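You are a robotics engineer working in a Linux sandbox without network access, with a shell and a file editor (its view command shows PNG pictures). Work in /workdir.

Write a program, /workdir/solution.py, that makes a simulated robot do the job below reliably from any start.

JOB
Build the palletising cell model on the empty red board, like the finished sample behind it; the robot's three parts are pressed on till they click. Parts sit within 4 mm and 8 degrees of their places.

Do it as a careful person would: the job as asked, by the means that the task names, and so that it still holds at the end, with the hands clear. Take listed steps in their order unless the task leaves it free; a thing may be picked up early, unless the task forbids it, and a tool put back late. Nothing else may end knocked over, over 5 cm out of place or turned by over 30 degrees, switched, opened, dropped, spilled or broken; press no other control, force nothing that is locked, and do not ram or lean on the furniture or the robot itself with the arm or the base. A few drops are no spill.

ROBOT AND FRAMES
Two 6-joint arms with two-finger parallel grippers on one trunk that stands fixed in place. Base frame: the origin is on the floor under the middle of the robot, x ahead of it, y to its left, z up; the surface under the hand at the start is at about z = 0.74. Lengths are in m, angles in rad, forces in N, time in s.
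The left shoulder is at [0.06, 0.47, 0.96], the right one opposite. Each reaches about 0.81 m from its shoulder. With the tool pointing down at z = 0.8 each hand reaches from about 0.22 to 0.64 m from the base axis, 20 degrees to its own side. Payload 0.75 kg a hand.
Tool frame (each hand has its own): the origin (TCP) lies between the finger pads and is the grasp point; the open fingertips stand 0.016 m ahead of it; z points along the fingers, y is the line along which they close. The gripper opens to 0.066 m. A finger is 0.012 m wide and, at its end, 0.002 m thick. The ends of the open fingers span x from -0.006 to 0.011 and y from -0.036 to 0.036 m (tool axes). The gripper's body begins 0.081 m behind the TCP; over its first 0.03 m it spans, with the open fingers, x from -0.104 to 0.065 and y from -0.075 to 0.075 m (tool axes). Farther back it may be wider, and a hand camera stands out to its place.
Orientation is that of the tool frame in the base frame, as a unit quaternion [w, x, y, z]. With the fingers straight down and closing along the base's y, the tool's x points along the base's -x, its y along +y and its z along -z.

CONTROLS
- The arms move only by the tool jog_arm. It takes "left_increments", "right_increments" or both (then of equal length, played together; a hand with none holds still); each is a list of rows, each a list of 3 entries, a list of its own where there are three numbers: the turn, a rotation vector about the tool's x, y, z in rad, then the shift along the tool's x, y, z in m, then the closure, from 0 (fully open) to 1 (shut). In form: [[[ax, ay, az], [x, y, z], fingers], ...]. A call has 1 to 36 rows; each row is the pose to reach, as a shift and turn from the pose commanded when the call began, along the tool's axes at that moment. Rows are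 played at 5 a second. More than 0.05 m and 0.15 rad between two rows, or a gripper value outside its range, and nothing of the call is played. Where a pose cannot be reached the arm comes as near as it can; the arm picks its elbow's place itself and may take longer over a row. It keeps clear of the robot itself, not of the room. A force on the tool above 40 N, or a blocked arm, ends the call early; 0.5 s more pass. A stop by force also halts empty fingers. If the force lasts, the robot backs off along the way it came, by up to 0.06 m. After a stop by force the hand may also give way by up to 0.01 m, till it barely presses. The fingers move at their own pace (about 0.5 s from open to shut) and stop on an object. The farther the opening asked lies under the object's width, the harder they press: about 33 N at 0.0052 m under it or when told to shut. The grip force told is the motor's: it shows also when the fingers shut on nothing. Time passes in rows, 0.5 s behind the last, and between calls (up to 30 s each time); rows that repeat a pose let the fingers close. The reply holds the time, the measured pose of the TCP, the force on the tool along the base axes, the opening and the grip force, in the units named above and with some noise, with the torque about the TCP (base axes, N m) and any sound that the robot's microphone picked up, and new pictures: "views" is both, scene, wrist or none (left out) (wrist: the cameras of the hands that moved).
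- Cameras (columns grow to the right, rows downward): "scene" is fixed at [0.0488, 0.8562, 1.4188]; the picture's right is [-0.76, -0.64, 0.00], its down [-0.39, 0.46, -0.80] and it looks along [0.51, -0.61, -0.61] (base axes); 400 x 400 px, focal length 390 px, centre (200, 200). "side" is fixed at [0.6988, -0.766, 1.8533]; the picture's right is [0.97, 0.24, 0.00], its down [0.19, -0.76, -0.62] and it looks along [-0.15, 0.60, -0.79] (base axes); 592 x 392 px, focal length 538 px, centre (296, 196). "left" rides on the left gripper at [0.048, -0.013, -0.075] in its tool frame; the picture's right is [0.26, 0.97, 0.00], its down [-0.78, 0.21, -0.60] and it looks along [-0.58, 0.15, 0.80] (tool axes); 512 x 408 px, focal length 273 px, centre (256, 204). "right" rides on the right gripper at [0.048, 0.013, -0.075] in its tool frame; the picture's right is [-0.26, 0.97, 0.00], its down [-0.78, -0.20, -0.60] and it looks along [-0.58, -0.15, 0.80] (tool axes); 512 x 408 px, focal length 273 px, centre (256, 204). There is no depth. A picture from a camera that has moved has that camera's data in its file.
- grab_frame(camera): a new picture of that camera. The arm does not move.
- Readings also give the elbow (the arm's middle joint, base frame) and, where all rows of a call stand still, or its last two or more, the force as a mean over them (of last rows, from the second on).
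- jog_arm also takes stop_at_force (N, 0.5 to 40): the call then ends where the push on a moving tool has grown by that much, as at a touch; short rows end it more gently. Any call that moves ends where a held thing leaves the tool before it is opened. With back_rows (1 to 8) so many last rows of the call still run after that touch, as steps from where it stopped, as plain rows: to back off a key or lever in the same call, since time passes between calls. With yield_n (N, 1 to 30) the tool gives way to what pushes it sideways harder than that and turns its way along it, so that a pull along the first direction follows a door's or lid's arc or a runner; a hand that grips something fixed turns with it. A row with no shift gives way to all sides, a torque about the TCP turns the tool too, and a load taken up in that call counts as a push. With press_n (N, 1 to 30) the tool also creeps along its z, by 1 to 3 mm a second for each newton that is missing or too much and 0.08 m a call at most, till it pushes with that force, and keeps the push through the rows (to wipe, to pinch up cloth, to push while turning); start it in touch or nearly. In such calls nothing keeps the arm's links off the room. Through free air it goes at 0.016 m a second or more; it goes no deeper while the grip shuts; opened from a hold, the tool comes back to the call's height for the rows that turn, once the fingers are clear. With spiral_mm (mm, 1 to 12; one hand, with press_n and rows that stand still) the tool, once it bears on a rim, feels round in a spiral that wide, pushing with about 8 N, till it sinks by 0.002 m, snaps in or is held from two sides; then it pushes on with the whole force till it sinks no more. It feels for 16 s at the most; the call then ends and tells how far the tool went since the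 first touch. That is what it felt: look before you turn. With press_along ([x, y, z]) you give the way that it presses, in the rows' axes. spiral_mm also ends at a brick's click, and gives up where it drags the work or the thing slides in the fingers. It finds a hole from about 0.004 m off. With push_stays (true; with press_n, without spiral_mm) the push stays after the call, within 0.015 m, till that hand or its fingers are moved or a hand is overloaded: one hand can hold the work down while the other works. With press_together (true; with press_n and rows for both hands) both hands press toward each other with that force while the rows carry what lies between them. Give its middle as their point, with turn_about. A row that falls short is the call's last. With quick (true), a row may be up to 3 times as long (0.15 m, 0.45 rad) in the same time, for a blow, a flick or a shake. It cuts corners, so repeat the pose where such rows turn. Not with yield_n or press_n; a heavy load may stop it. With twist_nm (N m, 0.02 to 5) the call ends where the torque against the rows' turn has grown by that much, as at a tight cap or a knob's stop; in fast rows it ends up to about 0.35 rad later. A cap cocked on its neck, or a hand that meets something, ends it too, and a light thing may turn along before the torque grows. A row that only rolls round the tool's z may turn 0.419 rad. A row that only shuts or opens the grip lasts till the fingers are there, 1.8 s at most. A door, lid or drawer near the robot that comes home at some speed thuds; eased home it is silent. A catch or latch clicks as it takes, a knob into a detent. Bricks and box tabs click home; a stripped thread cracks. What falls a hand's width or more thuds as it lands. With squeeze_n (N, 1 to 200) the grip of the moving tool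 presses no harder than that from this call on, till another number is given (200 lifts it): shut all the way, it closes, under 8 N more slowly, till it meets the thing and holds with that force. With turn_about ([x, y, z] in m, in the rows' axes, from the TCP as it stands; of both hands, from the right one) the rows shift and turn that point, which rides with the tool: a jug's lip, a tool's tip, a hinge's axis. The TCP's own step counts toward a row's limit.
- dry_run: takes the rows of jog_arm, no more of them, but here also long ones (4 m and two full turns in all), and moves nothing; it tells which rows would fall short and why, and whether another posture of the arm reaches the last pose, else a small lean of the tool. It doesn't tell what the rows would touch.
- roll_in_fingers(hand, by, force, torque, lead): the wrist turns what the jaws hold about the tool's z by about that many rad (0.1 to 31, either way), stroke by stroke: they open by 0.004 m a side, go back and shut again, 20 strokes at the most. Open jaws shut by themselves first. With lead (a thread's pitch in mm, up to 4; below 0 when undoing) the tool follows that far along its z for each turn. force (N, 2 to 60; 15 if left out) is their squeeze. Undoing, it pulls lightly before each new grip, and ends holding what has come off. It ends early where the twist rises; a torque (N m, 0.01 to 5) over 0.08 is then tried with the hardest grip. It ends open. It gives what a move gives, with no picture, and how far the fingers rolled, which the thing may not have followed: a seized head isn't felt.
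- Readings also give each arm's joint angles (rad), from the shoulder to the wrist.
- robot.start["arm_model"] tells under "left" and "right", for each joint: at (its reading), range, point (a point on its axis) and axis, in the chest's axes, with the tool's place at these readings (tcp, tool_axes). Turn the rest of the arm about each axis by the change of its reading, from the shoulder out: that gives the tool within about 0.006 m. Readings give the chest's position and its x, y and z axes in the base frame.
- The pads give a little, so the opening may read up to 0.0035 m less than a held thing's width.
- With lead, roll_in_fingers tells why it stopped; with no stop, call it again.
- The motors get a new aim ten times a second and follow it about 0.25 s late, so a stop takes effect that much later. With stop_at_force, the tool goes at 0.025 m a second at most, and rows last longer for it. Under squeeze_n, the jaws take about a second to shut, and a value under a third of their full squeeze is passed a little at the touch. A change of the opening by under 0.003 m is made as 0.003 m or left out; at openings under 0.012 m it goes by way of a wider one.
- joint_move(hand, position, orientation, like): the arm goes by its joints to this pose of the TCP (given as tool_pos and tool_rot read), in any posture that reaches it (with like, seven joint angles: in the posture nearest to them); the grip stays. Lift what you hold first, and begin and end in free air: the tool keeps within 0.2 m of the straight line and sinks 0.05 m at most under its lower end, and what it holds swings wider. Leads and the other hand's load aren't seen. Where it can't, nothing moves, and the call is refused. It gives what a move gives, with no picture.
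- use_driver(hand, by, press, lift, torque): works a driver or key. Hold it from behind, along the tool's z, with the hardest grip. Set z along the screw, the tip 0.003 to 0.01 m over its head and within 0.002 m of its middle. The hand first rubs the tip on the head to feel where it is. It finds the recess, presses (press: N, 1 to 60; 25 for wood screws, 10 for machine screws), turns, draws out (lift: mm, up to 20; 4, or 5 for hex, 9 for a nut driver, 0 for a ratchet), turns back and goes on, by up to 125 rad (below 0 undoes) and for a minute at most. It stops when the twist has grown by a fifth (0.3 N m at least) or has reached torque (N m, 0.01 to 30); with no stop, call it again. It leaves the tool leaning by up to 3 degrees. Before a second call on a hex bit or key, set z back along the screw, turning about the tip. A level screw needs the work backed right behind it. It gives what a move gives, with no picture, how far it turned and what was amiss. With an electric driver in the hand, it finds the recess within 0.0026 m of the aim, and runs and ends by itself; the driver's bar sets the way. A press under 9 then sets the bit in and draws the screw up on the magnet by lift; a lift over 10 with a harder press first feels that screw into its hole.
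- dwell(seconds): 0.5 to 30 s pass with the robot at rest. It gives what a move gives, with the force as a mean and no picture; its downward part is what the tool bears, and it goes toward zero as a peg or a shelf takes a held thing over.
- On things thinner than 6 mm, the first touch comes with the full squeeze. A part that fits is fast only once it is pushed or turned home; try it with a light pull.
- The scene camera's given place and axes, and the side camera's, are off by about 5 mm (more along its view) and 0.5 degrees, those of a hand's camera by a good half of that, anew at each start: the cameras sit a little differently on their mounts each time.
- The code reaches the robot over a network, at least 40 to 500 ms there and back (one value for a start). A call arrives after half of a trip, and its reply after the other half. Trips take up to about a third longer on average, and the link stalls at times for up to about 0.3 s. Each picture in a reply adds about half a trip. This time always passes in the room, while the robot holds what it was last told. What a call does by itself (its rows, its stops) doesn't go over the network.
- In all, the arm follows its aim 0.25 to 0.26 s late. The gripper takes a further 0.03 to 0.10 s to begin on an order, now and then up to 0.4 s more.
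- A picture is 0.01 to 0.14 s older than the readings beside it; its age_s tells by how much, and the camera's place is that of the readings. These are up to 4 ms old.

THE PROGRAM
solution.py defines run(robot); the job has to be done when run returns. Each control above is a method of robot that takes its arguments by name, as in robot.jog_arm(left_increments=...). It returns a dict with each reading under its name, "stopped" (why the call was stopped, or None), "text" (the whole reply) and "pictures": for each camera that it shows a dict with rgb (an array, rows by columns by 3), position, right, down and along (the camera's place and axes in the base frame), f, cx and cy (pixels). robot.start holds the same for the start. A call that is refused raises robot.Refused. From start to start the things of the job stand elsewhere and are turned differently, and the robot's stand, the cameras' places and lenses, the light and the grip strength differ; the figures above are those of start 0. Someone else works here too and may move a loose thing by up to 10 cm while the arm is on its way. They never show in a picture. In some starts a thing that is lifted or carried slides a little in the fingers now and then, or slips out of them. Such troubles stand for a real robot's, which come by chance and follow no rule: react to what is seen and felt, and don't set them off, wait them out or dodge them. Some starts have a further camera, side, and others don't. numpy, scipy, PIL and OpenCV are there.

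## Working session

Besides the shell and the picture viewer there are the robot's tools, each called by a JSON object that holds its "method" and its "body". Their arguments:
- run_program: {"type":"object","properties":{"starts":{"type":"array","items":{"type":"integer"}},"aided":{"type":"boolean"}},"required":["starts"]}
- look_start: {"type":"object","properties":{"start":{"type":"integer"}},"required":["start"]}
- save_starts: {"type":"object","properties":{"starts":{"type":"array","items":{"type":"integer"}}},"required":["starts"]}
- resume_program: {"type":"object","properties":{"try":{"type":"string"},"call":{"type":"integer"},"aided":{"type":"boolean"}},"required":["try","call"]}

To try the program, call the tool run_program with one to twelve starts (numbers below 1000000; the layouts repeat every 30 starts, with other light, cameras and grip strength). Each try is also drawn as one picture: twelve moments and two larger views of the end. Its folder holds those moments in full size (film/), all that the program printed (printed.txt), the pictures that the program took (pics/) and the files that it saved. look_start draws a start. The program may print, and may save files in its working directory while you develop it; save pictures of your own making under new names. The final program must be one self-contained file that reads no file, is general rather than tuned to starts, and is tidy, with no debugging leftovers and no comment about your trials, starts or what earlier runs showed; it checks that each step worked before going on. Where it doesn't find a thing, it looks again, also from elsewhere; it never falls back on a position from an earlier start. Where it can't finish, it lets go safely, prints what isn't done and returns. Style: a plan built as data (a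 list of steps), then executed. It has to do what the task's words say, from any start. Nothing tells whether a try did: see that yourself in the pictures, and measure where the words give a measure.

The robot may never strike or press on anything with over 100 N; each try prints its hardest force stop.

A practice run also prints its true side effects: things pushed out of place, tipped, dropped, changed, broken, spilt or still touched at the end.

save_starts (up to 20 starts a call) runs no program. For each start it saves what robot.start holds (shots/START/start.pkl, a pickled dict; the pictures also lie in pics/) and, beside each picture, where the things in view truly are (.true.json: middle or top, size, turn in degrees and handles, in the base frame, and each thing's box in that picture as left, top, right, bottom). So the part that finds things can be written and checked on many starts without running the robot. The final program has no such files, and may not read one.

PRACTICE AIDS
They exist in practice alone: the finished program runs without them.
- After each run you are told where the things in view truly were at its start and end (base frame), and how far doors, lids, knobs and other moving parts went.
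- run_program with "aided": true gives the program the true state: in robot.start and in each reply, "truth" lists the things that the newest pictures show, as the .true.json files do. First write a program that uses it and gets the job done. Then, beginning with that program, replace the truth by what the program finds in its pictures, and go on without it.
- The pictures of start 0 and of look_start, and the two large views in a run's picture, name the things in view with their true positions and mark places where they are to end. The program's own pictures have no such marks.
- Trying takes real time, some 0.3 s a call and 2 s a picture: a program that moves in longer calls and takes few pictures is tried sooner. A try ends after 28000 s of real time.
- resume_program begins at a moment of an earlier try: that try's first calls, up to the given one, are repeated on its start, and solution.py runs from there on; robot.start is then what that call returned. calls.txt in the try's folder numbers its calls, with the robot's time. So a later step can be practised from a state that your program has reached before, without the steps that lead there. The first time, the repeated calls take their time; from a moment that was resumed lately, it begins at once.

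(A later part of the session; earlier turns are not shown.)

```bash
cd /workdir && sed -n 330,760p solution.py
```

```text
    apart = (paint[0] != paint[1]) | ((n[0] * n[1]).sum(1) < math.cos(35 * DEG)) | (gap.max(0) > 6 * MM)
    real = apart & (gap.min(0) < 1.5 * MM) & (d.min(0) > depth[keep] - 1.5 * MM) & (index == 0).any(0)
    keep, paint = keep[real], paint[:, real]
    _, wide, _, index = both_sides(1.5)
    known = (wide != PAINT["unknown"]).all(0) & (wide != PAINT["finger"]).all(0)
    contrast = (PAINT_TONES[wide[1]] - PAINT_TONES[wide[0]]) * known[:, None]
    contrast[(wide == PAINT["steel"]).any(0), 0] = 0
    due = np.where(known, np.minimum(0.4 + 0.08 * np.linalg.norm(contrast, axis=1), 0.75), 0.55)
    weight = np.where(paint[0] == paint[1], 0.35, 1.0) * np.where((wide == paint).all(0), 1.0, 0.3)
    weight *= np.minimum(1, length[edge[keep]] / counts[edge[keep]] / step)
    if PAINT["finger"] not in shape.paint:
        weight[(wide == PAINT["finger"]).any(0)] = 0
    ok = weight > 0
    keep = keep[ok]
    return Outline(points[keep], normals[keep], contrast[ok], weight[ok], due[ok], (edge[keep], t[keep]))


HUE_FIRST = np.eye(3) - 0.55 / 3


def edge_peaks(picture, pixels, normals, contrast, reach, most=4):
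    """The best steps of colour across each outline point: their offsets and merits (0 to 1)."""
    t = np.arange(-reach - 1.5, reach + 1.51, 0.5)
    line = pixels[:, None] + t[None, :, None] * normals[:, None]
    side = np.c_[-normals[:, 1], normals[:, 0]][:, None]
    squared = np.square(picture.rgb, dtype=np.float32)
    profile = sum(picture.sample(line + s * side, squared) for s in (-1, 0, 1)) / 3
    step = (profile[:, 4:] + profile[:, 3:-1] - profile[:, 1:-3] - profile[:, :-4]) / 2
    level = np.sqrt(profile[:, 2:-2])
    light, change = np.linalg.norm(step @ HUE_FIRST, axis=2), step / (2 * level + 1)
    size = np.linalg.norm(change @ HUE_FIRST, axis=2)
    in_any_light = unit(contrast[:, None] + np.outer([-2, 0, 2], X))
    agree = (unit(change / (level + 12) @ TO_TONES * TELLING) @ in_any_light.swapaxes(1, 2)).max(2)
    gate = np.where(np.linalg.norm(contrast, axis=1, keepdims=True) > 2.2, np.clip(1.6 * agree, 0.03, 1), 0.75)
    merit = gate * size ** 2 / (size ** 2 + (3 + 0.06 * level.mean(2)) ** 2)
    left, mid, right = light[:, :-2], light[:, 1:-1], light[:, 2:]
    size = size[:, 1:-1] * ((mid > left) & (mid >= right))
    merit = merit[:, 1:-1] * (size > 2.5) * np.sqrt(size / (size.max(1, keepdims=True) + 1e-6))
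    offset = t[3:-3] + 0.25 * np.clip((right - left) / np.maximum(2 * mid - left - right, 1e-6), -1, 1)
    best = np.argsort(-merit, axis=1)[:, :most]
    return np.take_along_axis(offset, best, 1), np.take_along_axis(merit, best, 1)


def edge_slopes(picture, T, points, normals):
    """How far each point moves along its normal (pixels) for a twist of T."""
    world = apply(T, points)
    p = apply(inv(picture.camera), world)
    pull = np.c_[normals, -(normals * p[:, :2]).sum(1) / p[:, 2]] * (picture.f / p[:, 2:]) @ picture.camera[:3, :3].T
    return np.c_[np.cross(world - T[:3, 3], pull), pull]


def soft_choice(offsets, merits, at, sigma):
    """The offset each point is drawn to and how surely, with steps farther than sigma fading."""
    miss = offsets - at[:, None]
    w = merits * np.exp(-0.5 * (miss / sigma) ** 2)
    total = w.sum(1)
    return (w * miss).sum(1) / (total + 1e-9), total / (total + 0.15)


def fit(picture, shape, T, cov, others, reach=12):
    """The pose at which the shape's edges lie on the picture's, given a prior pose and covariance."""
    prior, stiffness = T, np.linalg.inv(cov)
    stages = [r for r in (24, 12, 6) if r <= reach] + [3, 2]
    for r in stages:
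        line = outline(picture, shape, T, others, 3.0 if r <= 3 else 5.0)
        if len(line.points) < 8:
            return Match(prior, T, 0.0, 0.0, np.zeros((6, 6)), np.zeros(6))
        origin = picture.project(apply(T, line.points))[0]
        offsets, merits = edge_peaks(picture, origin, line.normals, line.contrast, r + 1)
        trust = line.weight / max(1.0, math.sqrt(line.weight.sum() / 12))
        for sigma in np.geomspace(r / 2, r / 4, 6):
            at = ((picture.project(apply(T, line.points))[0] - origin) * line.normals).sum(1)
            miss, sure = soft_choice(offsets, merits, at, sigma)
            J = edge_slopes(picture, T, line.points, line.normals)
            w = trust * sure / (0.6 * sigma) ** 2
            info = J.T @ (w[:, None] * J)
            T = nudged(T, np.linalg.solve(info + stiffness, J.T @ (w * miss) - stiffness @ twist_between(prior, T)))
    leeway = np.hypot(0.8, 0.15 * MM * picture.f / picture.project(apply(T, line.points))[1])
    found = (merits * np.exp(-0.5 * ((offsets - at[:, None]) / leeway[:, None]) ** 2)).max(1)
    share = np.average(np.minimum(found / line.due, 1), weights=line.weight * line.due)
    temper = np.linalg.inv(np.eye(6) + info @ model_doubt(picture, T, apply(T, line.points)))
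    pull = (info + stiffness) @ twist_between(prior, T)
    return Match(prior, T, float(share), float(line.weight.sum()), temper @ info, temper @ pull)


def merit(match):
    """By how many the edge points that bear a match out outnumber those that do not."""
    return match.count * (2 * match.share - 1)


def model_doubt(picture, T, points):
    """The error that no number of edge points averages out, as the model and the blur are not exact."""
    centre = points.mean(0)
    sight = centre - picture.camera[:3, 3]
    size = max(norm(np.cross(points, unit(sight)).std(0)), 0.003)
    slip = 0.1 * MM + 0.15 * norm(sight) / picture.f
    shift = 0.7 * slip * np.array([1, 1, norm(sight) / size])
    return spread(slip / size, shift, turn_onto(Z, unit(sight)), centre - T[:3, 3])


def spread(turn, shift, axes=np.eye(3), pivot=(0, 0, 0)):
    """The covariance of a twist, from spreads about and along axes at a pivot (seen from the origin)."""
    A = np.block([[axes, np.zeros((3, 3))], [skew(pivot) @ axes, axes]])
    return A @ np.diag(np.r_[np.ones(3) * turn, np.ones(3) * shift] ** 2) @ A.T


# ---------------------------------------------------------------- seeing colours

def tones(rgb):
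    """Brightness, redness and yellowness, on scales that shade and colour cast only shift."""
    return np.log(np.asarray(rgb, np.float32) + 12) @ TO_TONES


KIN = (("cream", "grey"), ("grey", "cream"), ("grey", "white"), ("white", "grey"),
       ("black", "slate"), ("black", "steel"), ("slate", "steel"), ("slate", "black"))
TABLE_TONE = np.array([4.82, 0.19, 0.3], np.float32)
TONE_SPREAD = np.array([0.09, 0.03, 0.04], np.float32)


def table_tones(seen):
    """The tone that the bare table has, or would have, at each pixel."""
    small = cv2.resize(seen, (64, 51), interpolation=cv2.INTER_AREA)
    field = np.broadcast_to(TABLE_TONE, small.shape)
    for blur, allowed in ((30, (0.25, 0.06, 0.07)), (7, (0.18, 0.03, 0.035)), (4, (0.09, 0.025, 0.03))):
        weight = np.exp(-0.5 * (((small - field) / np.float32(allowed)) ** 2).sum(2, keepdims=True))
        total = cv2.GaussianBlur(weight, (0, 0), blur)[..., None] + 0.02
        field = field + cv2.GaussianBlur(weight * (small - field), (0, 0), blur) / total
    return cv2.resize(field, seen.shape[1::-1])


@functools.lru_cache(maxsize=8)
def likeness(picture):
    """For each paint, how well each pixel's colour goes with it (0 to 255), between its lit and shaded tone."""
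    seen = tones(cv2.GaussianBlur(np.float32(picture.rgb), (0, 0), 0.7))
    seen -= table_tones(seen)
    apart = np.full((len(PAINTS), *seen.shape[:2]), 1e4, np.float32)
    for paint, (lit, shaded, wider) in list(PAINTS.items())[2:]:
        scale = 1 / (TONE_SPREAD * np.float32([1, wider, wider ** 1.5]))
        off, span = (seen - np.float32(lit)) * scale, np.float32(np.subtract(shaded, lit)) * scale
        along = off @ span / (span @ span)
        beyond = along - np.clip(along, 0, 1)
        apart[PAINT[paint]] = np.einsum("ijk,ijk->ij", off, off) - (span @ span) * (along ** 2 - beyond ** 2)
    apart = np.sqrt(np.maximum(apart, 0) + 1)
    like = np.exp(apart.min(0) - apart)
    for paint, kin in KIN:
        like[PAINT[paint]] = np.maximum(like[PAINT[paint]], 0.85 * np.exp(apart.min(0) - apart[PAINT[kin]]))
    return np.uint8(255 * like + 0.5)


def sketch(picture, scene, canvas, corner=(0, 0)):
    """Paints a scene of (shape, pose) on the canvas, far pieces first."""
    pieces = []
    for shape, T in scene:
        pixels, depth = picture.project(apply(T, shape.corners))
        pixels = np.clip((pixels - corner) * 8, -40000, 40000).astype(np.int32)
        for paint, part in zip(shape.paint, shape.slices):
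            if depth[part].max() > 0.02:
                pieces.append((depth[part].max(), paint, pixels[part]))
    for _, paint, pixels in sorted(pieces, key=lambda piece: -piece[0]):
        cv2.fillConvexPoly(canvas, cv2.convexHull(pixels), int(paint), cv2.LINE_8, 3)
    return canvas


class Backdrop:
    """What a picture should show of the known scene, and how well its colours bear that out."""

    def __init__(self, picture, scene, shrink=1):
        self.picture, self.scene, self.like = picture, scene, likeness(picture)
        if shrink > 1:
            self.picture = picture = copy.copy(picture)
            picture.f, picture.size = picture.f / shrink, picture.size // shrink
            picture.centre = (picture.centre + 0.5) / shrink - 0.5
            self.like = np.array([cv2.resize(layer, picture.size, interpolation=cv2.INTER_AREA) for layer in self.like])
        self.like = self.like / np.float32(255)
        self.paints = sketch(picture, scene, np.full(picture.size[::-1], PAINT["table"], np.uint8))
        self.usual = np.take_along_axis(self.like, self.paints[None], 0)[0]
        self.covered = cv2.dilate(np.uint8(self.paints == PAINT["finger"]), np.ones((3, 3), np.uint8)) > 0
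        pixels = np.indices(picture.size).T
        self.past_edge = picture.on_level(pixels.reshape(-1, 2), TABLE_Z)[:, 0].reshape(pixels.shape[:2]) < TABLE_X[0]

    def blobs(self, paint):
        """Patches of that paint that the scene does not account for: their pixels, largest first."""
        near = np.ones((5, 5), np.uint8)
        strange = (self.like[paint] > 0.7) & (self.usual < 0.4) & ~cv2.dilate(np.uint8(self.covered), near).astype(bool)
        for shown in np.unique(self.paints):
            strange &= ~((cv2.dilate(np.uint8(self.paints == shown), near) > 0) & (self.like[shown] > 0.6))
        strange = cv2.morphologyEx(np.uint8(strange), cv2.MORPH_OPEN, np.ones((3, 3), np.uint8))
        count, labels = cv2.connectedComponents(cv2.dilate(strange, near))
        rows, columns = np.nonzero(strange)
        patches = [np.c_[columns, rows][labels[rows, columns] == k] for k in range(1, count)]
        return sorted([patch for patch in patches if len(patch) > 25], key=len, reverse=True)

    def slide(self, shape, guesses, reach):
        """Each guessed pose, slid to where its colours match best, as (score, share of it that matches, pose)."""
        picture, eye, margin = self.picture, self.picture.camera[:3, 3], reach + 100
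        far = norm(apply(guesses[0], shape.middle) - eye)
        nearer = [(s, T) for s, T in self.scene if norm(apply(T, s.middle) - eye) < far and 0.02 < s.high.max(0)[2]
                  and s.radius < 0.1]
        shown = (sketch(picture, nearer, np.zeros_like(self.paints)) == 0) & ~self.covered
        paints = np.unique(shape.paint)
        weight = shown * np.where(self.past_edge, 0.4, 1)
        gain = [np.pad(np.float32((self.like[k] - self.usual) * weight), margin) for k in paints]
        stray, found = np.maximum(np.max(gain, 0), 0) * ~np.pad(self.past_edge, margin), []
        for T in guesses:
            pixels = picture.project(apply(T, shape.corners))[0]
            low = np.maximum(pixels.min(0) - 5, -99).astype(int)
            high = np.minimum(pixels.max(0) + 6, picture.size + 99).astype(int)
            if (high - low).min() < 4:
                continue
            drawn = sketch(picture, [(shape, T)], np.zeros((high - low)[::-1], np.uint8), low)
            rim = (cv2.dilate(drawn, np.ones((7, 7), np.uint8)) > 0) & (drawn == 0)
            window = tuple(slice(low[i] + margin - reach, high[i] + margin + reach) for i in (1, 0))
            layers = [(g, drawn == k) for g, k in zip(gain, paints)] + [(stray, -1.0 * rim)]
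            score = sum(cv2.matchTemplate(g[window], t.astype(np.float32), cv2.TM_CCORR) for g, t in layers if t.any())
            _, best, _, at = cv2.minMaxLoc(np.float32(score))
            middle = apply(T, shape.middle)
            pixel, depth = picture.project(middle[None])
            pixel = pixel + at - reach
            from_above = eye[2] > middle[2] + 0.05
            there = picture.on_level(pixel, middle[2])[0] if from_above else eye + picture.rays(pixel)[0] * depth
            found.append((best, best / max(1, (drawn > 0).sum()), shifted(T, there - middle)))
        return sorted(found, key=lambda f: -f[0])


# ---------------------------------------------------------------- what the things look like (mm)

def at(x=0.0, y=0.0, z=0.0, yaw=0.0):
    return pose(rot_z(yaw * DEG), np.array([x, y, z]) * MM)


def moved(pieces, T):
    return [(paint, apply(T, corners * MM) / MM) for paint, corners in pieces]


def chamfered(outline, z0, z1, below, above):
    return loft((grown(outline, -below), z0), (outline, z0 + below),
                (outline, z1 - above), (grown(outline, -above), z1))


def door_mark(outline, x, z):
    return across(outline + [x, z], 0.04) - [0, 15.98, 0]


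WHEEL = painted("cheese", [loft(*[(ring(r, 32), z) for r, z in (
    (17.5, 0), (19, 3.1), (20.45, 7.2), (20.75, 12.3), (20.45, 17.4), (19, 21.5), (17.5, 24.6))])])
POST = painted("black", [chamfered(ring(4.95, 16), 0, 100, 0.9, 0)])
BEACON = painted("white", [chamfered(ring(6.05, 16), 0, 70, 0.9, 0)]) + [
    (paint, prism(ring(7.5, 16), z, z + 10)) for paint, z in (("green", 70), ("amber", 80), ("red", 90))]
PALLET = painted("black", [chamfered(oblong(56, 96), 0, 3, 0.8, 0), prism(oblong(56, 96), 11.2, 16)] + [
    box(-28, 28, y0, y1, 3, 11.2) for y0, y1 in ((-48, -32), (-8, 8), (32, 48))])
FENCE = painted("yellow", [chamfered(oblong(78, 8.9), 0, 15.9, 1.1, 0), prism(oblong(78, 8.9), 72.1, 82),
                           box(-39, -32.2, -4.45, 4.45, 15.9, 72.1), box(32.2, 39, -4.45, 4.45, 15.9, 72.1)])
CABINET = (painted("grey", [chamfered(oblong(50, 32), 0, 86, 1.3, 0.7)])
           + painted("red", [door_mark(ring(5.7, 16), 11.1, 71.85)])
           + painted("black", [door_mark(oblong(2.95, 15.5), -17.1, 54.2)]
                     + [door_mark(oblong(26, 2), 3.65, 41.4 - 4.19 * i) for i in range(6)]))
BASE = (painted("black", [chamfered(oblong(46, 46, 9), 0, 13.6, 0.6, 0.7),
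                          loft((ring(20.9), 13.6), (ring(18.95), 35.1), (ring(18.1), 35.9))])
        + painted("steel", [chamfered(oblong(15.9, 15.9, 4), 35.9, 47, 0, 1)]))
UPPER_ARM = (
    painted("cream", walls(oblong(16.9, 16.9, 4.2), 7, 12.2, 0, 1, 2.9) + [
        prism(ring(19.05), 12.2, 24.1), loft((oblong(29.4, 25.4), 24.1), (oblong(25.4, 25.4), 50)),
        loft((oblong(23.7, 19.4), 50), (oblong(23, 19.4) - [9.8, 0], 101.8))])
    + painted("black", [across(ring(10.9, 20) + [0, 40], 17.1)])
    + painted("steel", [chamfered(oblong(15.9, 12, 4), 101.8, 113, 0, 1)], (-9.8, 0)))
FOREARM = (
    painted("cream", walls(oblong(16.9, 13.2, 4.2), 5, 12.7, 0, 0.9, 2.9) + [
        across([(-13.5, 12.7), (13.4, 12.7), (28.9, 47.7), (-13.5, 43.8)], 11.1),
        across([(20, 31.5), (120, 36.7), (120, 48.8), (30, 47.8)], 7.6),
        across(ring(9, 16) + [120, 42], 9.1), prism(ring(5.5, 12) + [120, 0], 34, 42)])
    + painted("black", [across(ring(9, 20) + [0, 30.1], 14.4), box(-27.6, -10, -8.9, 8.9, 20.5, 39.8),
                        box(115.1, 124.9, -18, 18, 11.2, 15.2)])
    + painted("steel", [prism(ring(4.8, 12), 15.2, 34)], (120, 0))
    + [piece for y in (-12.6, 12.6) for piece in
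       painted("red", [loft((ring(5.2, 12), 0), (ring(2, 12), 4.5))], (120, y))
       + painted("amber", [prism(ring(1.8, 8), 4.5, 11.2)], (120, y))])

DECK = 16.0
MAGAZINE, PALLET_SEAT, BASE_SEAT, CABINET_SEAT, BEACON_SEAT = (-115, -45), (98, -35), (-12, -35), (-128, 72), (138, 90)
POST_SEATS = [np.add(MAGAZINE, 27.2 * rot_z(a * DEG)[:2, 0]) for a in (90, 210, 330)]
FENCE_SEATS = [at(-40, 92, DECK), at(58, 92, DECK), at(154, 22, DECK, 90)]
FENCE_SLOT = painted("slate", walls(oblong(78.9, 9.8), 2.9, 0, 10.1, 1.3, 2.7))
BOARD = (
    painted("black", [prism(oblong(338.8, 218.6), 0, DECK - 0.2)])
    + painted("red", [prism(oblong(338.8, 218.6), DECK - 0.2, DECK)])
    + moved(painted("slate", [prism(ring(17.9), 0, 14.3)], MAGAZINE)
            + painted("slate", walls(ring(6.5, 12), 3, 0, 14, 0.9, 1.5), BEACON_SEAT)
            + painted("slate", walls(oblong(46.9, 46.9, 9.3), 2.9, 0, 10.1, 1.3, 2.2), BASE_SEAT)
            + painted("slate", walls(oblong(56.8, 96.8), 3, 0, 5, 1.4, 2.1), PALLET_SEAT)
            + painted("slate", walls(oblong(51, 33), 2.85, 0, 10.2, 1.2, 2), CABINET_SEAT)
            + [p for seat in POST_SEATS for p in painted("slate", walls(ring(5.5, 12), 3, 0, 14.1, 0.9, 1.5), seat)],
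            at(z=DECK))
    + [p for seat in FENCE_SEATS for p in moved(FENCE_SLOT, seat)])

RACK_DECK = 8.0
FENCE_RACK_SLOTS = [at(0, y, RACK_DECK) for y in (-50, 0, 50)]
FENCE_RACK = painted("slate", [prism(oblong(99.5, 149.5), 0, RACK_DECK)]) + [
    p for slot in FENCE_RACK_SLOTS for p in moved(FENCE_SLOT, slot)]
ROD_RACK_SLOTS = [at(x, 0, RACK_DECK) for x in (-72, -24, 24, 72)]
ROD_RACK = painted("slate", [prism(oblong(189, 43), 0, RACK_DECK)]) + [
    p for slot in ROD_RACK_SLOTS for p in moved(painted("slate", walls(ring(6.9, 12), 2.3, 0, 14, 1, 1.7)), slot)]
PLINTH_HEIGHT = 70.0
PLINTH = painted("white", [prism(oblong(360, 240), -PLINTH_HEIGHT, 0)])


def finger_pieces(opening):
    blade = np.array([(x, y, 15.55) for x in (8.76, -1.18) for y in (-0.1, 1.56)]
                     + [(-27.3, 7, -58.5), (-27.3, 24, -58.5), (20.9, 5.2, -43.5), (20.9, 26.5, -43.5)])
    root = np.vstack([across(ring(11.5, 12) + [17.4, -51.8], 9) + [0, 16, 0], box(-27, 18, 9, 26, -70, -69)])
    return [("finger", (piece + [0, opening / MM / 2, 0]) * [1, side, 1])
            for side in (1, -1) for piece in (blade, root)]


HAND_BODY = painted("finger", [box(-28, 28, -76, 76, -122, -69), box(-105, -28, -24, 24, -135, -78),
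                               box(28, 66, -30, 30, -125, -82), box(-40, 40, -40, 40, -215, -122)])


# ---------------------------------------------------------------- the arms' geometry

SIDES = {"left": -1.0, "right": 1.0}
UPPER_LINK, FORE_LINK, HAND_LINK, ELBOW_OFFSET = 0.3059, 0.300, 0.200, 0.1965
JOINT_LOW = np.array([-3.054, -1.815, 0.035, -3.054, -1.832, -3.054])
JOINT_HIGH = np.array([3.054, 1.221, 3.106, 3.054, 2.199, 3.054])
FULL_OPENING = 0.066
Links = namedtuple("Links", "tool origins axes")


def shoulder(side):
    return np.array([0.06, -0.47 * side, 0.96])


def links(side, q):
    """The tool's pose and each joint's place and axis, for the joint angles q."""
    waist = rot_z(side * q[0])
    fore = waist @ rot_y(q[1] + q[2])
    rolled = fore @ rot_z(side * q[3])
    R = rolled @ rot_y(q[4]) @ rot_z(side * q[5])
    top = shoulder(side)
    elbow = top + UPPER_LINK * waist @ rot_y(q[1] + ELBOW_OFFSET)[:, 2]
    wrist = elbow + FORE_LINK * fore[:, 2]
    return Links(pose(R, wrist + HAND_LINK * R[:, 2]), np.array([top, top, elbow, wrist, wrist, wrist]),
                 np.array([side * Z, waist[:, 1], waist[:, 1], side * fore[:, 2], rolled[:, 1], side * R[:, 2]]))


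def jacobian(chain):
    return np.vstack([chain.axes.T, np.cross(chain.axes, chain.tool[:3, 3] - chain.origins).T])


def weight_torques(chain):
    """The torque that the arm's own weight puts on each joint."""
    elbow, wrist = chain.origins[2:4]
    hand = wrist + 0.1 * chain.tool[:3, 2]
    motor = hand - 0.05 * chain.tool[:3, 0]
    torques = np.zeros(6)
    for place, mass, joints in ((elbow, 0.6, 2), (wrist, 0.6, 3), (hand, 0.8, 6), (motor, 0.25, 6)):
        arm = place - chain.origins[:joints]
        torques[:joints] += 9.8 * mass * (arm[:, 0] * chain.axes[:joints, 1] - arm[:, 1] * chain.axes[:joints, 0])
    return torques


def solve_joints(side, T):
    """Joint angles for tool poses (any leading axes), for both wrist postures; nan where out of reach."""
    R = T[..., :3, :3]
    w = T[..., :3, 3] - HAND_LINK * R[..., 2] - shoulder(side)
    c = ((w ** 2).sum(-1) - UPPER_LINK ** 2 - FORE_LINK ** 2) / (2 * UPPER_LINK * FORE_LINK)
    bend = np.arccos(np.where(np.abs(c) < 1, c, np.nan))
    turn = np.arctan2(w[..., 1], w[..., 0])
    lean = (np.arctan2(np.hypot(w[..., 0], w[..., 1]), w[..., 2])
            - np.arctan2(FORE_LINK * np.sin(bend), UPPER_LINK + FORE_LINK * c))
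    ct, st, cp, sp = (v[..., None] for v in (np.cos(turn), np.sin(turn), np.cos(lean + bend), np.sin(lean + bend)))
    out, sideways = ct * R[..., 0, :] + st * R[..., 1, :], ct * R[..., 1, :] - st * R[..., 0, :]
    first, last = cp * out - sp * R[..., 2, :], sp * out + cp * R[..., 2, :]
    return np.stack([np.stack([
        side * turn, lean - ELBOW_OFFSET, bend + ELBOW_OFFSET,
        side * np.arctan2(flip * sideways[..., 2], flip * first[..., 2]),
        flip * np.arccos(np.clip(last[..., 2], -1, 1)),
        side * np.arctan2(flip * last[..., 1], -flip * last[..., 0])], -1) for flip in (1, -1)], -2)


def nominal_mount(side):
    yaw, pitch = 14.85 * DEG, 36.62 * DEG
    right = np.array([-side * math.sin(yaw), math.cos(yaw), 0])
    along = np.array([-math.sin(pitch) * math.cos(yaw), -side * math.sin(pitch) * math.sin(yaw), math.cos(pitch)])
    return pose(np.array([right, np.cross(along, right), along]).T, [0.0482, side * 0.0128, -0.0744])


@functools.lru_cache(maxsize=None)
def fingers(millimetres):
    return Shape(finger_pieces(millimetres * MM))


def find_mount(side, pictures):
    """Where a hand's camera sits, from the outline of the open fingers in its pictures."""
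    shape, here, nominal = fingers(66), np.eye(4), nominal_mount(side)
    picture = copy.copy(pictures[0])
    picture.camera = nominal

    def blades(step):
        line = outline(picture, shape, here, [], step)
        keep = (line.weight > 0.7) & (shape.edge_piece[line.where[0]] % 2 == 0)
        pixels = picture.project(line.points[keep])[0]
        inward = picture.cast(pixels + line.normals[keep], [(shape, here)])[3] == 0
        return line.points[keep], pixels, line.normals[keep] * np.where(inward, -1, 1)[:, None]

    points, _, normals = blades(8.0)
    shifts = np.array(list(itertools.product(np.arange(-8, 8.1, 0.8), repeat=3))) * MM
    pixels = picture.project(points[None] - shifts[:, None])[0]
    score = -0.003 * len(pictures) * ((shifts / (3 * MM)) ** 2).sum(1)
    for shot in pictures:
        grey = cv2.GaussianBlur(np.log(shot.rgb.max(2) + np.float32(10)), (0, 0), 1.5)
        outside, inside = (shot.sample(pixels + step * normals, grey) for step in (2, -2))
        score += np.tanh(2 * (outside - inside)).mean(1)
    offset = np.r_[0, 0, 0, shifts[score.argmax()]]
    stiffness = np.linalg.inv(spread(0.25 * DEG, 3 * MM))
    for r in (5, 4, 3, 2, 2, 1.5, 1.5):
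        picture.camera = nudged(nominal, offset)
        points, pixels, normals = blades(4.0)
        pull = edge_slopes(picture, here, points, normals)[:, 3:]
        J = -np.c_[np.cross(points - picture.camera[:3, 3], pull), pull]
        H, g = stiffness.copy(), -stiffness @ offset
        contrast = np.tile(-PAINT_TONES[PAINT["black"]], (len(pixels), 1))
        for shot in pictures:
            steps = edge_peaks(shot, pixels, normals, contrast, int(r) + 2)
            miss, sure = soft_choice(*steps, np.zeros(len(pixels)), r / 2)
            w = 1.2 * sure / r ** 2 / len(pictures)
            H, g = H + J.T @ (w[:, None] * J), g + J.T @ (w * miss)
        offset = offset + np.linalg.solve(H, g)
    return nudged(nominal, offset)


# ---------------------------------------------------------------- what is believed, and how surely
```

```bash
cd /workdir && sed -n 760,1280p solution.py
```

```text
# ---------------------------------------------------------------- what is believed, and how surely

def both(R):
    return np.kron(np.eye(2), R)


def lever(offset):
    """Takes a twist about one point to the same twist about a point at that offset."""
    return np.block([[np.eye(3), np.zeros((3, 3))], [-skew(offset), np.eye(3)]])


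class Belief:
    """One Kalman filter over the errors of both arms, the cameras and all things."""

    def __init__(self):
        self.members, self.sizes, self.cov = [], [], np.zeros((0, 0))

    def slot(self, member):
        k = self.members.index(member)
        return sum(self.sizes[:k]) + np.arange(self.sizes[k])

    def add(self, member, cov):
        self.members.append(member)
        self.sizes.append(len(cov))
        self.cov = block_diag(self.cov, cov)

    def remove(self, member):
        rows, k = self.slot(member), self.members.index(member)
        self.cov = np.delete(np.delete(self.cov, rows, 0), rows, 1)
        del self.members[k], self.sizes[k]

    def columns(self, member, block):
        A = np.zeros((len(block), len(self.cov)))
        A[:, self.slot(member)] = block
        return A

    def doubt(self, A):
        return A @ self.cov @ A.T

    def learn(self, A, info, pull):
        """Takes in a measurement of A @ errors, given as information matrix and vector."""
        gain = self.cov @ A.T
        temper = np.linalg.inv(np.eye(len(A)) + info @ A @ gain)
        self.cov -= gain @ temper @ info @ gain.T
        self.cov = (self.cov + self.cov.T) / 2
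        for member, change in zip(self.members, np.split(gain @ temper @ pull, np.cumsum(self.sizes))):
            member.correct(change)


class Frame:
    """A pose in the belief. It rides with its parent (a hand or another frame), if it has one."""

    def __init__(self, belief, T, cov, parent=None):
        self.belief, self.parent = belief, parent
        self.move_to(T)
        belief.add(self, both(T[:3, :3]).T @ cov @ both(T[:3, :3]))

    @property
    def pose(self):
        return self.parent.pose @ self.local if self.parent else self.local

    def correct(self, change):
        self.local = self.local @ pose(rot(change[:3]), change[3:])

    def slopes(self):
        T = self.pose
        return self.belief.columns(self, both(T[:3, :3])) + slopes_at(self.parent, T[:3, 3])

    def attach(self, parent):
        """From now on it rides with that parent."""
        T, rows, cov = self.pose, self.belief.slot(self), self.belief.cov
        A = both(T[:3, :3]).T @ (self.slopes() - slopes_at(parent, T[:3, 3]))
        cov[rows] = A @ cov
        cov[:, rows] = cov @ A.T
        self.parent = parent
        self.move_to(T)

    def loosen(self, cov):
        """It may have moved by that much."""
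        rows, R = self.belief.slot(self), both(self.pose[:3, :3])
        self.belief.cov[np.ix_(rows, rows)] += R.T @ cov @ R

    def turn(self, T):
        """It is the same pose, but counted in axes that are turned by T."""
        rows, cov, A = self.belief.slot(self), self.belief.cov, both(T[:3, :3]).T
        cov[rows] = A @ cov[rows]
        cov[:, rows] = cov[:, rows] @ A.T
        self.local = self.local @ T

    def move_to(self, T):
        self.local = inv(self.parent.pose) @ T if self.parent else T

    def put(self, T, cov, parent=None):
        """Forgets where it was."""
        self.belief.remove(self)
        Frame.__init__(self, self.belief, T, cov, parent)


def slopes_at(frame, point):
    """How a point that rides with the frame twists for each error in the belief."""
    return lever(point - frame.pose[:3, 3]) @ frame.slopes() if frame else 0.0


class Calibration:
    """How the hand truly lies, given the joint readings.

    Its state: joint offsets, flex under the arm's weight, a twist of the whole arm,
    a twist of the hand, and a remainder that holds only near the last posture.
    """
    SPREAD = np.r_[[0.022] * 6, 0, 0.002, 0.004, 0.015, 0.01, 0.02, [0.035] * 3, [0.01] * 3,
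                   [0.008] * 3, [0.002] * 3, [0.004] * 3, [0.001] * 3]
    REMAINDER = slice(24, 30)

    def __init__(self, belief, side):
        self.belief, self.side, self.pivot = belief, side, np.array([0.4, -0.2 * side, 0.9])
        self.state = np.zeros(30)
        belief.add(self, np.diag(self.SPREAD ** 2))

    def correct(self, change):
        self.state += change

    def frames(self):
        s = self.state
        return nudged(pose(p=self.pivot), s[12:18]) @ pose(p=-self.pivot), pose(rot(s[18:21]), s[21:24])

    def tool(self, q):
        s, (whole, hand) = self.state, self.frames()
        bent = q + s[:6] + s[6:12] * weight_torques(links(self.side, q))
        return nudged(whole @ links(self.side, bent).tool @ hand, s[self.REMAINDER])

    def slopes(self, q):
        chain = links(self.side, q)
        J, R, whole = jacobian(chain), chain.tool[:3, :3], lever(chain.tool[:3, 3] - self.pivot)
        return self.belief.columns(self, np.hstack([J, J * weight_torques(chain), whole, both(R), np.eye(6)]))

    def postures(self, T):
        """Roughly the joint readings that put the tool at the poses T."""
        whole, hand = self.frames()
        typical = self.state[:6] + self.state[6:12] * [0, 9, 5, 0, 0.2, 0]
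        return solve_joints(self.side, inv(whole) @ T @ inv(hand)) - typical

    def joints(self, T, q):
        """From the readings q to those that put the tool at T close by; at a joint's limit the tool leans instead."""
        weight = np.r_[[0.1] * 3, [1] * 3]
        low, high = JOINT_LOW + 0.025, JOINT_HIGH - 0.025
        low[2] = ELBOW_OFFSET - self.state[2] + 0.2
        for _ in range(4):
            J, miss = jacobian(links(self.side, q)) * weight[:, None], twist_between(self.tool(q), T) * weight
            step, free = np.zeros(6), np.ones(6, bool)
            while free.any():
                step[free] = np.linalg.solve(J.T[free] @ J[:, free] + 1e-5 * np.eye(free.sum()),
                                             J.T[free] @ (miss - J[:, ~free] @ step[~free]))
                allowed = np.clip(step, low - q, high - q)
                if (allowed == step).all():
                    break
                first = np.argmin(np.where(allowed == step, np.inf, np.abs(allowed) / (np.abs(step) + 1e-9)))
                step[first], free[first] = allowed[first], False
            q = q + step * min(1.0, 0.3 / (np.abs(step).max() + 1e-9))
        return q

    def moved_by(self, distance):
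        keep = math.exp(-distance / 0.6)
        rows, cov = self.belief.slot(self)[self.REMAINDER], self.belief.cov
        self.state[self.REMAINDER] *= keep
        cov[rows] *= keep
        cov[:, rows] *= keep
        cov[rows, rows] += (1.03 - keep ** 2) * self.SPREAD[self.REMAINDER] ** 2


# ---------------------------------------------------------------- moving an arm

SAG = np.array([0, -2.7, -1.0, -10, -5.5, -15]) * 1e-3
PLAY = np.array([2.8, 5.5, 0.5, 2.5, 3.0, 3.5]) * 1e-3
PLAY_UNDER_LOAD = np.array([0, 1.5, 1.1, 0, 0, 0]) * 1e-3
AIM_NOISE = np.array([1.3, 2.0, 3.5, 2.0, 3.0, 2.0]) * 1e-3
STIFFNESS = np.array([150, 230, 260, 45, 130, 10])
EMPTY, SAFE_BEND = 0.0025, 0.45
PAD = np.array([0.003, 0.0, 0.008])
WORTH_MOVING = np.array([0.5, 0.8, 1.2, 1.5, 1.5, 2.5]) * 1e-3


def joint_line(start, goal, step):
    return np.linspace(start, goal, int(np.abs(goal - start) @ [1, 1, 0.8, 0.4, 0.4, 0.3] / step) + 2)[1:]


class Arm:
    """One arm. Poses are where the tool truly is; joint play and sag are allowed for."""

    def __init__(self, robot, name, belief):
        self.robot, self.name, self.side = robot, name, SIDES[name]
        self.calibration = Calibration(belief, self.side)
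        self.q, self.other, self.clicked, self.adrift, self.mishaps = None, None, False, False, []
        self.lag_state, self.lag_cov = np.zeros((6, 2)), np.tile(np.eye(2) * 0.003 ** 2, (6, 1, 1))
        self.read(robot.start)
        self.closure = 1 - min(self.width / FULL_OPENING, 1.0)
        self.aim = self.q + self.lag(self.q, 0)

    def read(self, reply):
        seven = reply[self.name + "_joint angles"]
        w, x, y, z = reply[self.name + "_tool_rot"]
        self.width, self.force = reply[self.name + "_width"], np.array(reply[self.name + "_contact_force"])
        self.set_reading(pose(Rotation.from_quat([x, y, z, w]).as_matrix(), reply[self.name + "_tool_pos"]),
                         np.delete(seven, 2), 0.9e-3, 0.6e-3)

    def set_reading(self, T, q, turn_noise, joint_noise):
        weight = np.r_[[1 / turn_noise] * 3, [1 / 0.12e-3] * 3]
        chain = links(self.side, q)
        J = jacobian(chain) * weight[:, None]
        q = q + np.linalg.solve(J.T @ J + np.eye(6) / joint_noise ** 2, J.T @ (weight * twist_between(chain.tool, T)))
        travelled = 0.0 if self.q is None else np.abs(q - self.q) @ [1, 1, 1, 0.5, 0.5, 0.3]
        if travelled > 0.005:
            self.calibration.moved_by(travelled)
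            self.lag_cov += np.eye(2) * 0.002 ** 2 * min(1, travelled / 0.3)
        self.q = q

    @property
    def pose(self):
        return self.calibration.tool(self.q)

    @property
    def span(self):
        """The width of what the fingers hold, as the pads give a little."""
        return self.width + 0.0012

    def slopes(self):
        return self.calibration.slopes(self.q)

    def lag(self, q, heading):
        """How far the command has to lead each joint that moves the given way (0: rests mid-play)."""
        torque = weight_torques(links(self.side, q))
        play = PLAY + PLAY_UNDER_LOAD * np.abs(torque) + self.lag_state[:, 1]
        return SAG * torque + self.lag_state[:, 0] + heading * np.maximum(play, 0.001)

    def learn_lag(self, lead, heading):
        surprise = lead - self.lag(self.q, heading)
        for j in np.flatnonzero(heading):
            h = np.array([1, heading[j]])
            gain = self.lag_cov[j] @ h / (h @ self.lag_cov[j] @ h + AIM_NOISE[j] ** 2)
            self.lag_state[j] += gain * np.clip(surprise[j], -0.01, 0.01)
            self.lag_cov[j] += np.eye(2) * 0.0003 ** 2 - np.outer(gain, h @ self.lag_cov[j])

    def swing(self, goal):
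        """Goes straight by the joints to those readings."""
        heading = np.where(np.abs(goal - self.q) > 0.05, np.sign(goal - self.q), 0)
        aim = np.clip(goal + self.lag(goal, heading), JOINT_LOW + 0.005, JOINT_HIGH - 0.005)
        if self.adrift or min(self.q[4] * np.sign(aim[4]), abs(aim[4])) < 0.12:
            self.move_joints(aim)
        self.play([aim] * 3)

    def move_joints(self, aim):
        """Unlike rows, joint moves tell which way the wrist is to bend, and do not build on the last command."""
        for q in joint_line(self.aim, aim, 0.8):
            T = links(self.side, q).tool
            x, y, z, w = Rotation.from_matrix(T[:3, :3]).as_quat().tolist()
            try:
                reply = self.robot.joint_move(hand=self.name, position=T[:3, 3].tolist(), orientation=[w, x, y, z],
                                              like=np.insert(q, 2, 0).tolist())
            except self.robot.Refused:
                self.play([q])
            else:
                self.adrift = False
                self.finish_move(reply, q, True)

    def finish_move(self, reply, aim, free):
        """Takes in the reply to a move; tells whether it ran to its end. If a free one did not, that is trouble."""
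        self.read(reply)
        reset, short = "now the measured one" in reply["text"], "out of reach" in reply["text"]
        self.aim = self.q + self.lag(self.q, 0) if short else aim
        self.adrift |= short
        for arm in (self, self.other) if reset else ():
            arm.aim, arm.adrift = arm.q, True
        self.clicked |= "snap" in reply["text"]
        if self.closure == 1 and self.width < EMPTY:
            raise Trouble("there is nothing between the fingers")
        if free and (reply["stopped"] or short):
            raise Trouble(reply["stopped"] or "the arm did not get there")
        return not (reply["stopped"] or short)

    def play(self, aims, free=True):
        """Plays joint commands as rows, with more rows where they lie far apart; tells whether all were played."""
        rows = []
        for a, b in zip([self.aim, *aims], aims):
            span = np.abs(b - a) @ np.linalg.norm(jacobian(links(self.side, (a + b) / 2)).reshape(2, 3, 6), axis=1).T
            rows += list(np.linspace(a, b, int(max(span / [0.14, 0.045])) + 2)[1:])
        for first in range(0, len(rows), 36):
            back, part = inv(links(self.side, self.aim).tool), rows[first:first + 36]
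            steps = [back @ links(self.side, aim).tool for aim in part]
            try:
                reply = self.robot.jog_arm(**{self.name + "_increments": [
                    [rotvec(T[:3, :3]).tolist(), T[:3, 3].tolist(), self.closure] for T in steps]})
            except self.robot.Refused as refusal:
                raise Trouble(f"the robot refused a move: {refusal}") from None
            if not self.finish_move(reply, part[-1], free):
                return False
        return True

    def glide(self, target, step=0.012, free=True):
        """Moves the tool straight to the target, and then rests each joint in the middle of its play."""
        start, q, aims = self.pose, self.q, []
        span = twist_between(start, target)
        count = int(min(30, 1 + max(norm(span[3:]) / step, norm(span[:3]) / 0.07)))
        shares = np.r_[np.arange(1, count) / count, 1 - 0.2 / count, 1]
        heading, anchor = np.zeros(6), self.q
        for share in shares:
            q = self.calibration.joints(blend(start, target, share), q)
            going = np.abs(q - anchor) > WORTH_MOVING
            heading, anchor = np.where(going, np.sign(q - anchor), heading), np.where(going, q, anchor)
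            aims.append(q + self.lag(q, heading))
        self.play(aims + [aims[-1]] * 2 + [q + self.lag(q, 0)], free)
        if free:
            self.learn_lag(aims[-1] - self.q, heading)

    def settle(self, target, tolerance, focus=PAD, step=0.012):
        """Glides to the target and corrects till the readings agree, above all at the focus (tool frame)."""
        for slack in (1, 1, 1, 1.2, 1.4, 1.6, 2, 2.5):
            miss, turn = apply(target, focus) - apply(self.pose, focus), twist_between(self.pose, target)[:3]
            if norm(np.r_[miss * [1, 1, 0.6], 0.03 * turn]) < slack * tolerance:
                break
            self.glide(target, step)

    def raised(self, T, height, foot):
        """The pose T, that much higher. Where the elbow would get too straight, the hand leans back about the foot."""
        def bend(tool):
            return np.nan_to_num(self.calibration.postures(tool)[0, 2] - ELBOW_OFFSET)

        high, least = shifted(T, height * Z), min(bend(T) - 0.01, SAFE_BEND)
        back = unit(np.cross(T[:3, 3] - shoulder(self.side), Z))
        options = (turned_about(high, apply(high, foot), lean * DEG * back) for lean in range(45))
        return next((tool for tool in options if bend(tool) > least), high)

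    def come(self, target, tolerance, focus=PAD):
        """Gets straight above the target, and then comes down to it."""
        offset = apply(self.pose, focus) - apply(target, focus)
        if norm(offset[:2]) > 0.002 and offset[2] > 0.008:
            self.glide(self.raised(target, offset[2], focus))
        self.settle(target, tolerance, focus)

    def push(self, q, point, force):
        """Aims so far beyond the readings q that the hand, if it is held there, bears on the point with that force."""
        wrench = np.r_[np.cross(point - self.pose[:3, 3], force), force]
        aim = q + self.lag(q, 0) + jacobian(links(self.side, q)).T @ wrench / STIFFNESS
        return self.play([*np.linspace(self.aim, aim, 4)[1:], aim], False)

    def rest(self):
        self.finish_move(self.robot.dwell(seconds=0.5), self.aim, False)

    def grip(self, opening):
        closure = 1 - min(float(opening) / FULL_OPENING, 1.0)
        if closure != self.closure:
            self.closure = closure
            self.play([self.aim] * 3, False)

    def look(self):
        picture = Picture(self.robot.grab_frame(camera=self.name)["pictures"][self.name])
        self.set_reading(picture.camera @ inv(nominal_mount(self.side)), self.q, 0.3e-3, 0.01)
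        return picture


# ---------------------------------------------------------------- how each kind of part is held and where it goes

FINGER_ROOM = 0.014
BODY = Shape(HAND_BODY)
FINGERTIP = np.array([(8.76, 0, 15.55), (-1.18, 0, 15.55)]) * MM


def pinch(centre, closing, width, cost=0.0, floor=None, short=0.0):
    """Where the pads may hold a part (mm), and how poor a hold that is.

    A floor (its normal, and how far beyond the centre it lies) keeps the fingertips from going farther.
    A hold that stops short takes the part nearer to the fingertips.
    """
    return np.array(centre) * MM, unit(np.array(closing, float)), width * MM, cost, floor, PAD + short * MM * Z


class Kind:
    """A kind of thing: its shape, the turns that leave it the same, how it rests and how it is held."""

    def __init__(self, name, pieces, paint, spins=1, lying=(), look_alikes=1, found=1, steady=1):
        """It rests upright or on the sides in lying; so many of these rests it is found in, and so many are steady."""
        self.name, self.paint, self.pinches = name, PAINT[paint], PINCHES.get(name, ())
        self.pieces, self.shape = pieces, Shape(pieces)
        self.spins = np.array([at(yaw=360 * i / spins) for i in range(spins)])
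        self.look_alikes = [at(yaw=360 * i / look_alikes) for i in range(look_alikes)]
        self.round, self.flat = spins > 4, self.shape.high[:, 2].max() < 0.02
        self.period = 1 if self.round else 360 // spins
        volumes = [ConvexHull(piece).volume for piece in self.shape.pieces]
        self.mass = np.average([piece.mean(0) for piece in self.shape.pieces], 0, volumes)
        self.rests = [self.rest_on(np.array(down, float)) for down in (-Z, *lying)]
        self.first_rests, self.steady = self.rests[:found], self.rests[:steady]
        self.stands = steady > 0 and norm(self.mass[:2]) < 0.01

    def rest_on(self, down):
        """The pose in which it lies on level ground, on the face of its hull nearest to that side."""
        faces = ConvexHull(self.shape.corners).equations
        faces = faces[faces[:, :3] @ down > math.cos(20 * DEG)]
        face = faces[np.argmax(faces[:, :3] @ self.mass + faces[:, 3] + 0.02 * faces[:, :3] @ down)]
        return pose(turn_onto(face[:3], -Z), (0, 0, -face[3]))

    def skin(self):
        return self.shape.skin(0.004)

    def load(self):
        return self.shape.skin(0.008)

    def span(self, tool, width):
        """How wide the part is within the sweep of fingers that open for that width (inf: the hand is in the way)."""
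        skin = apply(inv(tool), self.skin)
        x, wide, behind = skin[:, 0], np.abs(skin[:, 1]), FINGERTIP[0, 2] - skin[:, 2]
        swept = ((behind > 0) & (x < 0.009 + 0.2 * behind) & (x > -0.001 - 0.35 * behind)
                 & (wide < width / 2 + 0.012 + 0.35 * behind))
        return 2 * wide[swept].max(initial=0) if BODY.distance(skin, 0.01).min() > 0.008 else np.inf

    def grasps(self):
        """Tool poses in the part's frame at which nothing but the pads touches it, with their widths and costs."""
        found = []
        for centre, closing, width, cost, floor, pad in self.pinches:
            down = -X if abs(closing[2]) > 0.9 else unit(closing * closing[2] - Z)
            for y, angle in itertools.product((closing, -closing)[:1 if self.round else 2], range(0, 360, 10)):
                z = rot(y * angle * DEG) @ down
                R = np.array([np.cross(y, z), y, z]).T
                tool = pose(R, centre - R @ pad)
                if floor:
                    inward = floor[0] * np.sign(floor[0] @ z)
                    if inward @ z < 0.6:
                        continue
                    reached = ((apply(tool, FINGERTIP) - centre) @ inward).max()
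                    tool = shifted(tool, z * (floor[1] * MM - reached) / (inward @ z))
                if self.span(tool, width) < width + 0.0018:
                    found.append((tool, width, cost))
        return found


def spokes(z, width, cost=0.0):
    return [pinch((0, 0, z), rot_z(a * DEG)[:, 0], width, cost) for a in range(0, 180, 15)]


BEAM = (0.982, 0, 0.191)
PINCHES = {
    "wheel": [pinch((0, 0, 13), Y, 41), pinch((0, 0, 16), Y, 41, 0.5), pinch((8, 0, 12), Z, 24, 1.5),
              pinch((0, 0, 15), Y, 41, 1.5, short=5.5), pinch((0, 0, 13), Y, 41, 3, short=10)],
    "post": [*(pinch((0, 0, z), Y, 10, cost)
               for z, cost in ((95, 0.5), (88, 0.15), (70, 0), (50, 0), (30, 0.3), (12, 0.5))),
             *(pinch((0, 0, z), Y, 10, 1.5, (X, 3.2)) for z in (82, 55, 25))],
    "beacon": [*(pinch((0, 0, z), Y, 15) for z in (90, 78)), *(pinch((0, 0, z), Y, 12.2, 0.3) for z in (50, 32, 14)),
               pinch((0, 0, 82), Y, 15, 1.5, (X, 5)), pinch((0, 0, 45), Y, 12.2, 1.5, (X, 4.5))],
    "pallet": [*(pinch((0, y, z), X, 56, abs(y) / 60 + (z - 12) / 8) for y in (0, -20, 20, -38, 38) for z in (12, 15)),
               *(pinch((x, y, 7.8), Z, 16, 1.5) for x, y in ((18, 0), (0, 38)))],
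    "fence": [*(pinch((x, 0, z), Y, 9, cost) for x, z, cost in (
                  (0, 75, 0), (-18, 75, 0.1), (18, 75, 0.1), (-34, 75, 0.2), (34, 75, 0.2), (-35, 55, 0.4),
                  (35, 55, 0.4), (-35, 32, 0.5), (35, 32, 0.5), (-33, 9, 0.5), (33, 9, 0.5), (0, 8, 0.5))),
              *(pinch((35.6, 0, z), X, 6.8, 2.5, (Y, -1)) for z in (41, 59)), pinch((0, 0, 77), Z, 9.9, 3, (Y, -1))],
    "cabinet": [*(pinch((x, 0, z), Y, 32, abs(x) / 60) for x in (0, -14, 14) for z in (72, 45, 16)),
                *(pinch((0, 0, z), X, 50, 0.2) for z in (72, 45, 16))],
    "base": [*spokes(27, 39.6), *(pinch((0, 0, 43), axis, 16, 0.8) for axis in (X, Y)),
             *(pinch((0, 0, 9), axis, 46, 1.0) for axis in (X, Y))],
    "upper arm": [pinch((0, 0, 40), Y, 34, 0.2), pinch((-2, 0, 66), Y, 19.6), pinch((-4, 0, 82), Y, 19.6, 0.1),
                  pinch((-6, 0, 93), Y, 19.6, 0.3), pinch((-2.7, 0, 65), BEAM, 22.6, 0.2),
                  pinch((-5.6, 0, 80), BEAM, 22.6, 0.2), pinch((-7.9, 0, 92), BEAM, 22.6, 0.4),
                  pinch((0, 0, 6), Y, 31, 0.6), *spokes(18.3, 38.2, 0.5)[::2]],
    "forearm": [pinch((0, 0, 30.3), Y, 28.8), pinch((0, 0, 7), Y, 23.2, 0.6),
                *(pinch((x, 0, 40.5), Y, 15.4, x / 100) for x in (48, 70, 95)),
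                *(pinch((x, 0, z), (-0.03, 0, 1), width, x / 100)
                  for x, z, width in ((48, 40.2, 15.4), (70, 40.8, 14.4), (95, 41.5, 13.3)))],
}
KINDS = {kind.name: kind for kind in (
    Kind("board", BOARD, "red"),
    Kind("fence rack", FENCE_RACK, "slate", spins=2),
    Kind("rod rack", ROD_RACK, "slate", spins=2),
    Kind("wheel", WHEEL, "cheese", spins=24, lying=[X]),
    Kind("post", POST, "black", spins=24, lying=[X], steady=0),
    Kind("beacon", BEACON, "white", spins=24, lying=[X], steady=0),
    Kind("pallet", PALLET, "black", spins=2, lying=[X, Y]),
    Kind("fence", FENCE, "yellow", spins=2, lying=[Y], steady=0),
    Kind("cabinet", CABINET, "grey", lying=[X, -X, Y, -Y, Z], look_alikes=2, steady=5),
    Kind("base", BASE, "black", lying=[X, -X, Y, -Y], look_alikes=4),
    Kind("upper arm", UPPER_ARM, "cream", lying=[Y, -Y, X, -X], found=3, steady=3),
    Kind("forearm", FOREARM, "cream", lying=[Y, -Y, Z], found=3, steady=3),
)}


# ---------------------------------------------------------------- the plan

# A step: the kind of part, its seat on the board, the depth of its socket, the steps that have to come first,
# whether it has to click, and the side from which it is brought.
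Step = namedtuple("Step", "name kind seat depth after clicks aside", defaults=((), False, (0, 0, 0)))
BASE_HEIGHT, UPPER_ARM_HEIGHT = 36.0, 102.0
UPPER_ARM_SEAT = at(*BASE_SEAT, DECK + BASE_HEIGHT)
FOREARM_SEAT = UPPER_ARM_SEAT @ at(-9.8, 0, UPPER_ARM_HEIGHT)
POST_SIDES = [(*(seat - MAGAZINE) * 0.3 * MM, 0) for seat in POST_SEATS]
PLAN = [
    Step("magazine wheel 1", "wheel", at(*MAGAZINE, DECK + 14), 0.0),
    Step("magazine wheel 2", "wheel", at(*MAGAZINE, DECK + 38), 0.0, ["magazine wheel 1"]),
    Step("magazine wheel 3", "wheel", at(*MAGAZINE, DECK + 62), 0.0, ["magazine wheel 2"]),
    Step("post 1", "post", at(*POST_SEATS[0], DECK), 0.014, ["magazine wheel 3"], aside=POST_SIDES[0]),
    Step("post 2", "post", at(*POST_SEATS[1], DECK), 0.014, ["magazine wheel 3"], aside=POST_SIDES[1]),
    Step("post 3", "post", at(*POST_SEATS[2], DECK), 0.014, ["magazine wheel 3"], aside=POST_SIDES[2]),
    Step("pallet", "pallet", at(*PALLET_SEAT, DECK), 0.005),
    Step("pallet wheel 1", "wheel", at(*PALLET_SEAT, DECK + 16) @ at(y=24), 0.0, ["pallet"]),
    Step("pallet wheel 2", "wheel", at(*PALLET_SEAT, DECK + 16) @ at(y=-24), 0.0, ["pallet"]),
    Step("base", "base", at(*BASE_SEAT, DECK), 0.010, clicks=True),
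    Step("beacon", "beacon", at(*BEACON_SEAT, DECK), 0.014),
    Step("cabinet", "cabinet", at(*CABINET_SEAT, DECK), 0.010),
    Step("fence 1", "fence", FENCE_SEATS[0], 0.010),
    Step("fence 2", "fence", FENCE_SEATS[1], 0.010),
    Step("fence 3", "fence", FENCE_SEATS[2], 0.010),
    Step("upper arm", "upper arm", UPPER_ARM_SEAT, 0.012, ["base"], clicks=True),
    Step("forearm", "forearm", FOREARM_SEAT, 0.012, ["upper arm", "pallet wheel 1", "pallet wheel 2"], clicks=True),
]
KINDS["sample"] = Kind("sample", moved(BOARD[:2] + PLINTH + [
    piece for step in PLAN for piece in moved(KINDS[step.kind].pieces, step.seat)], at(z=PLINTH_HEIGHT)), "red")
RACKS = {"fence rack": [("fence", slot) for slot in FENCE_RACK_SLOTS],
         "rod rack": list(zip(("post", "post", "post", "beacon"), ROD_RACK_SLOTS))}
LOOSE = ["board", "sample", *RACKS, *["wheel"] * 5, "forearm", "upper arm", "cabinet", "pallet", "base"]


# ---------------------------------------------------------------- room for the hands

def thinned(points, spacing):
```

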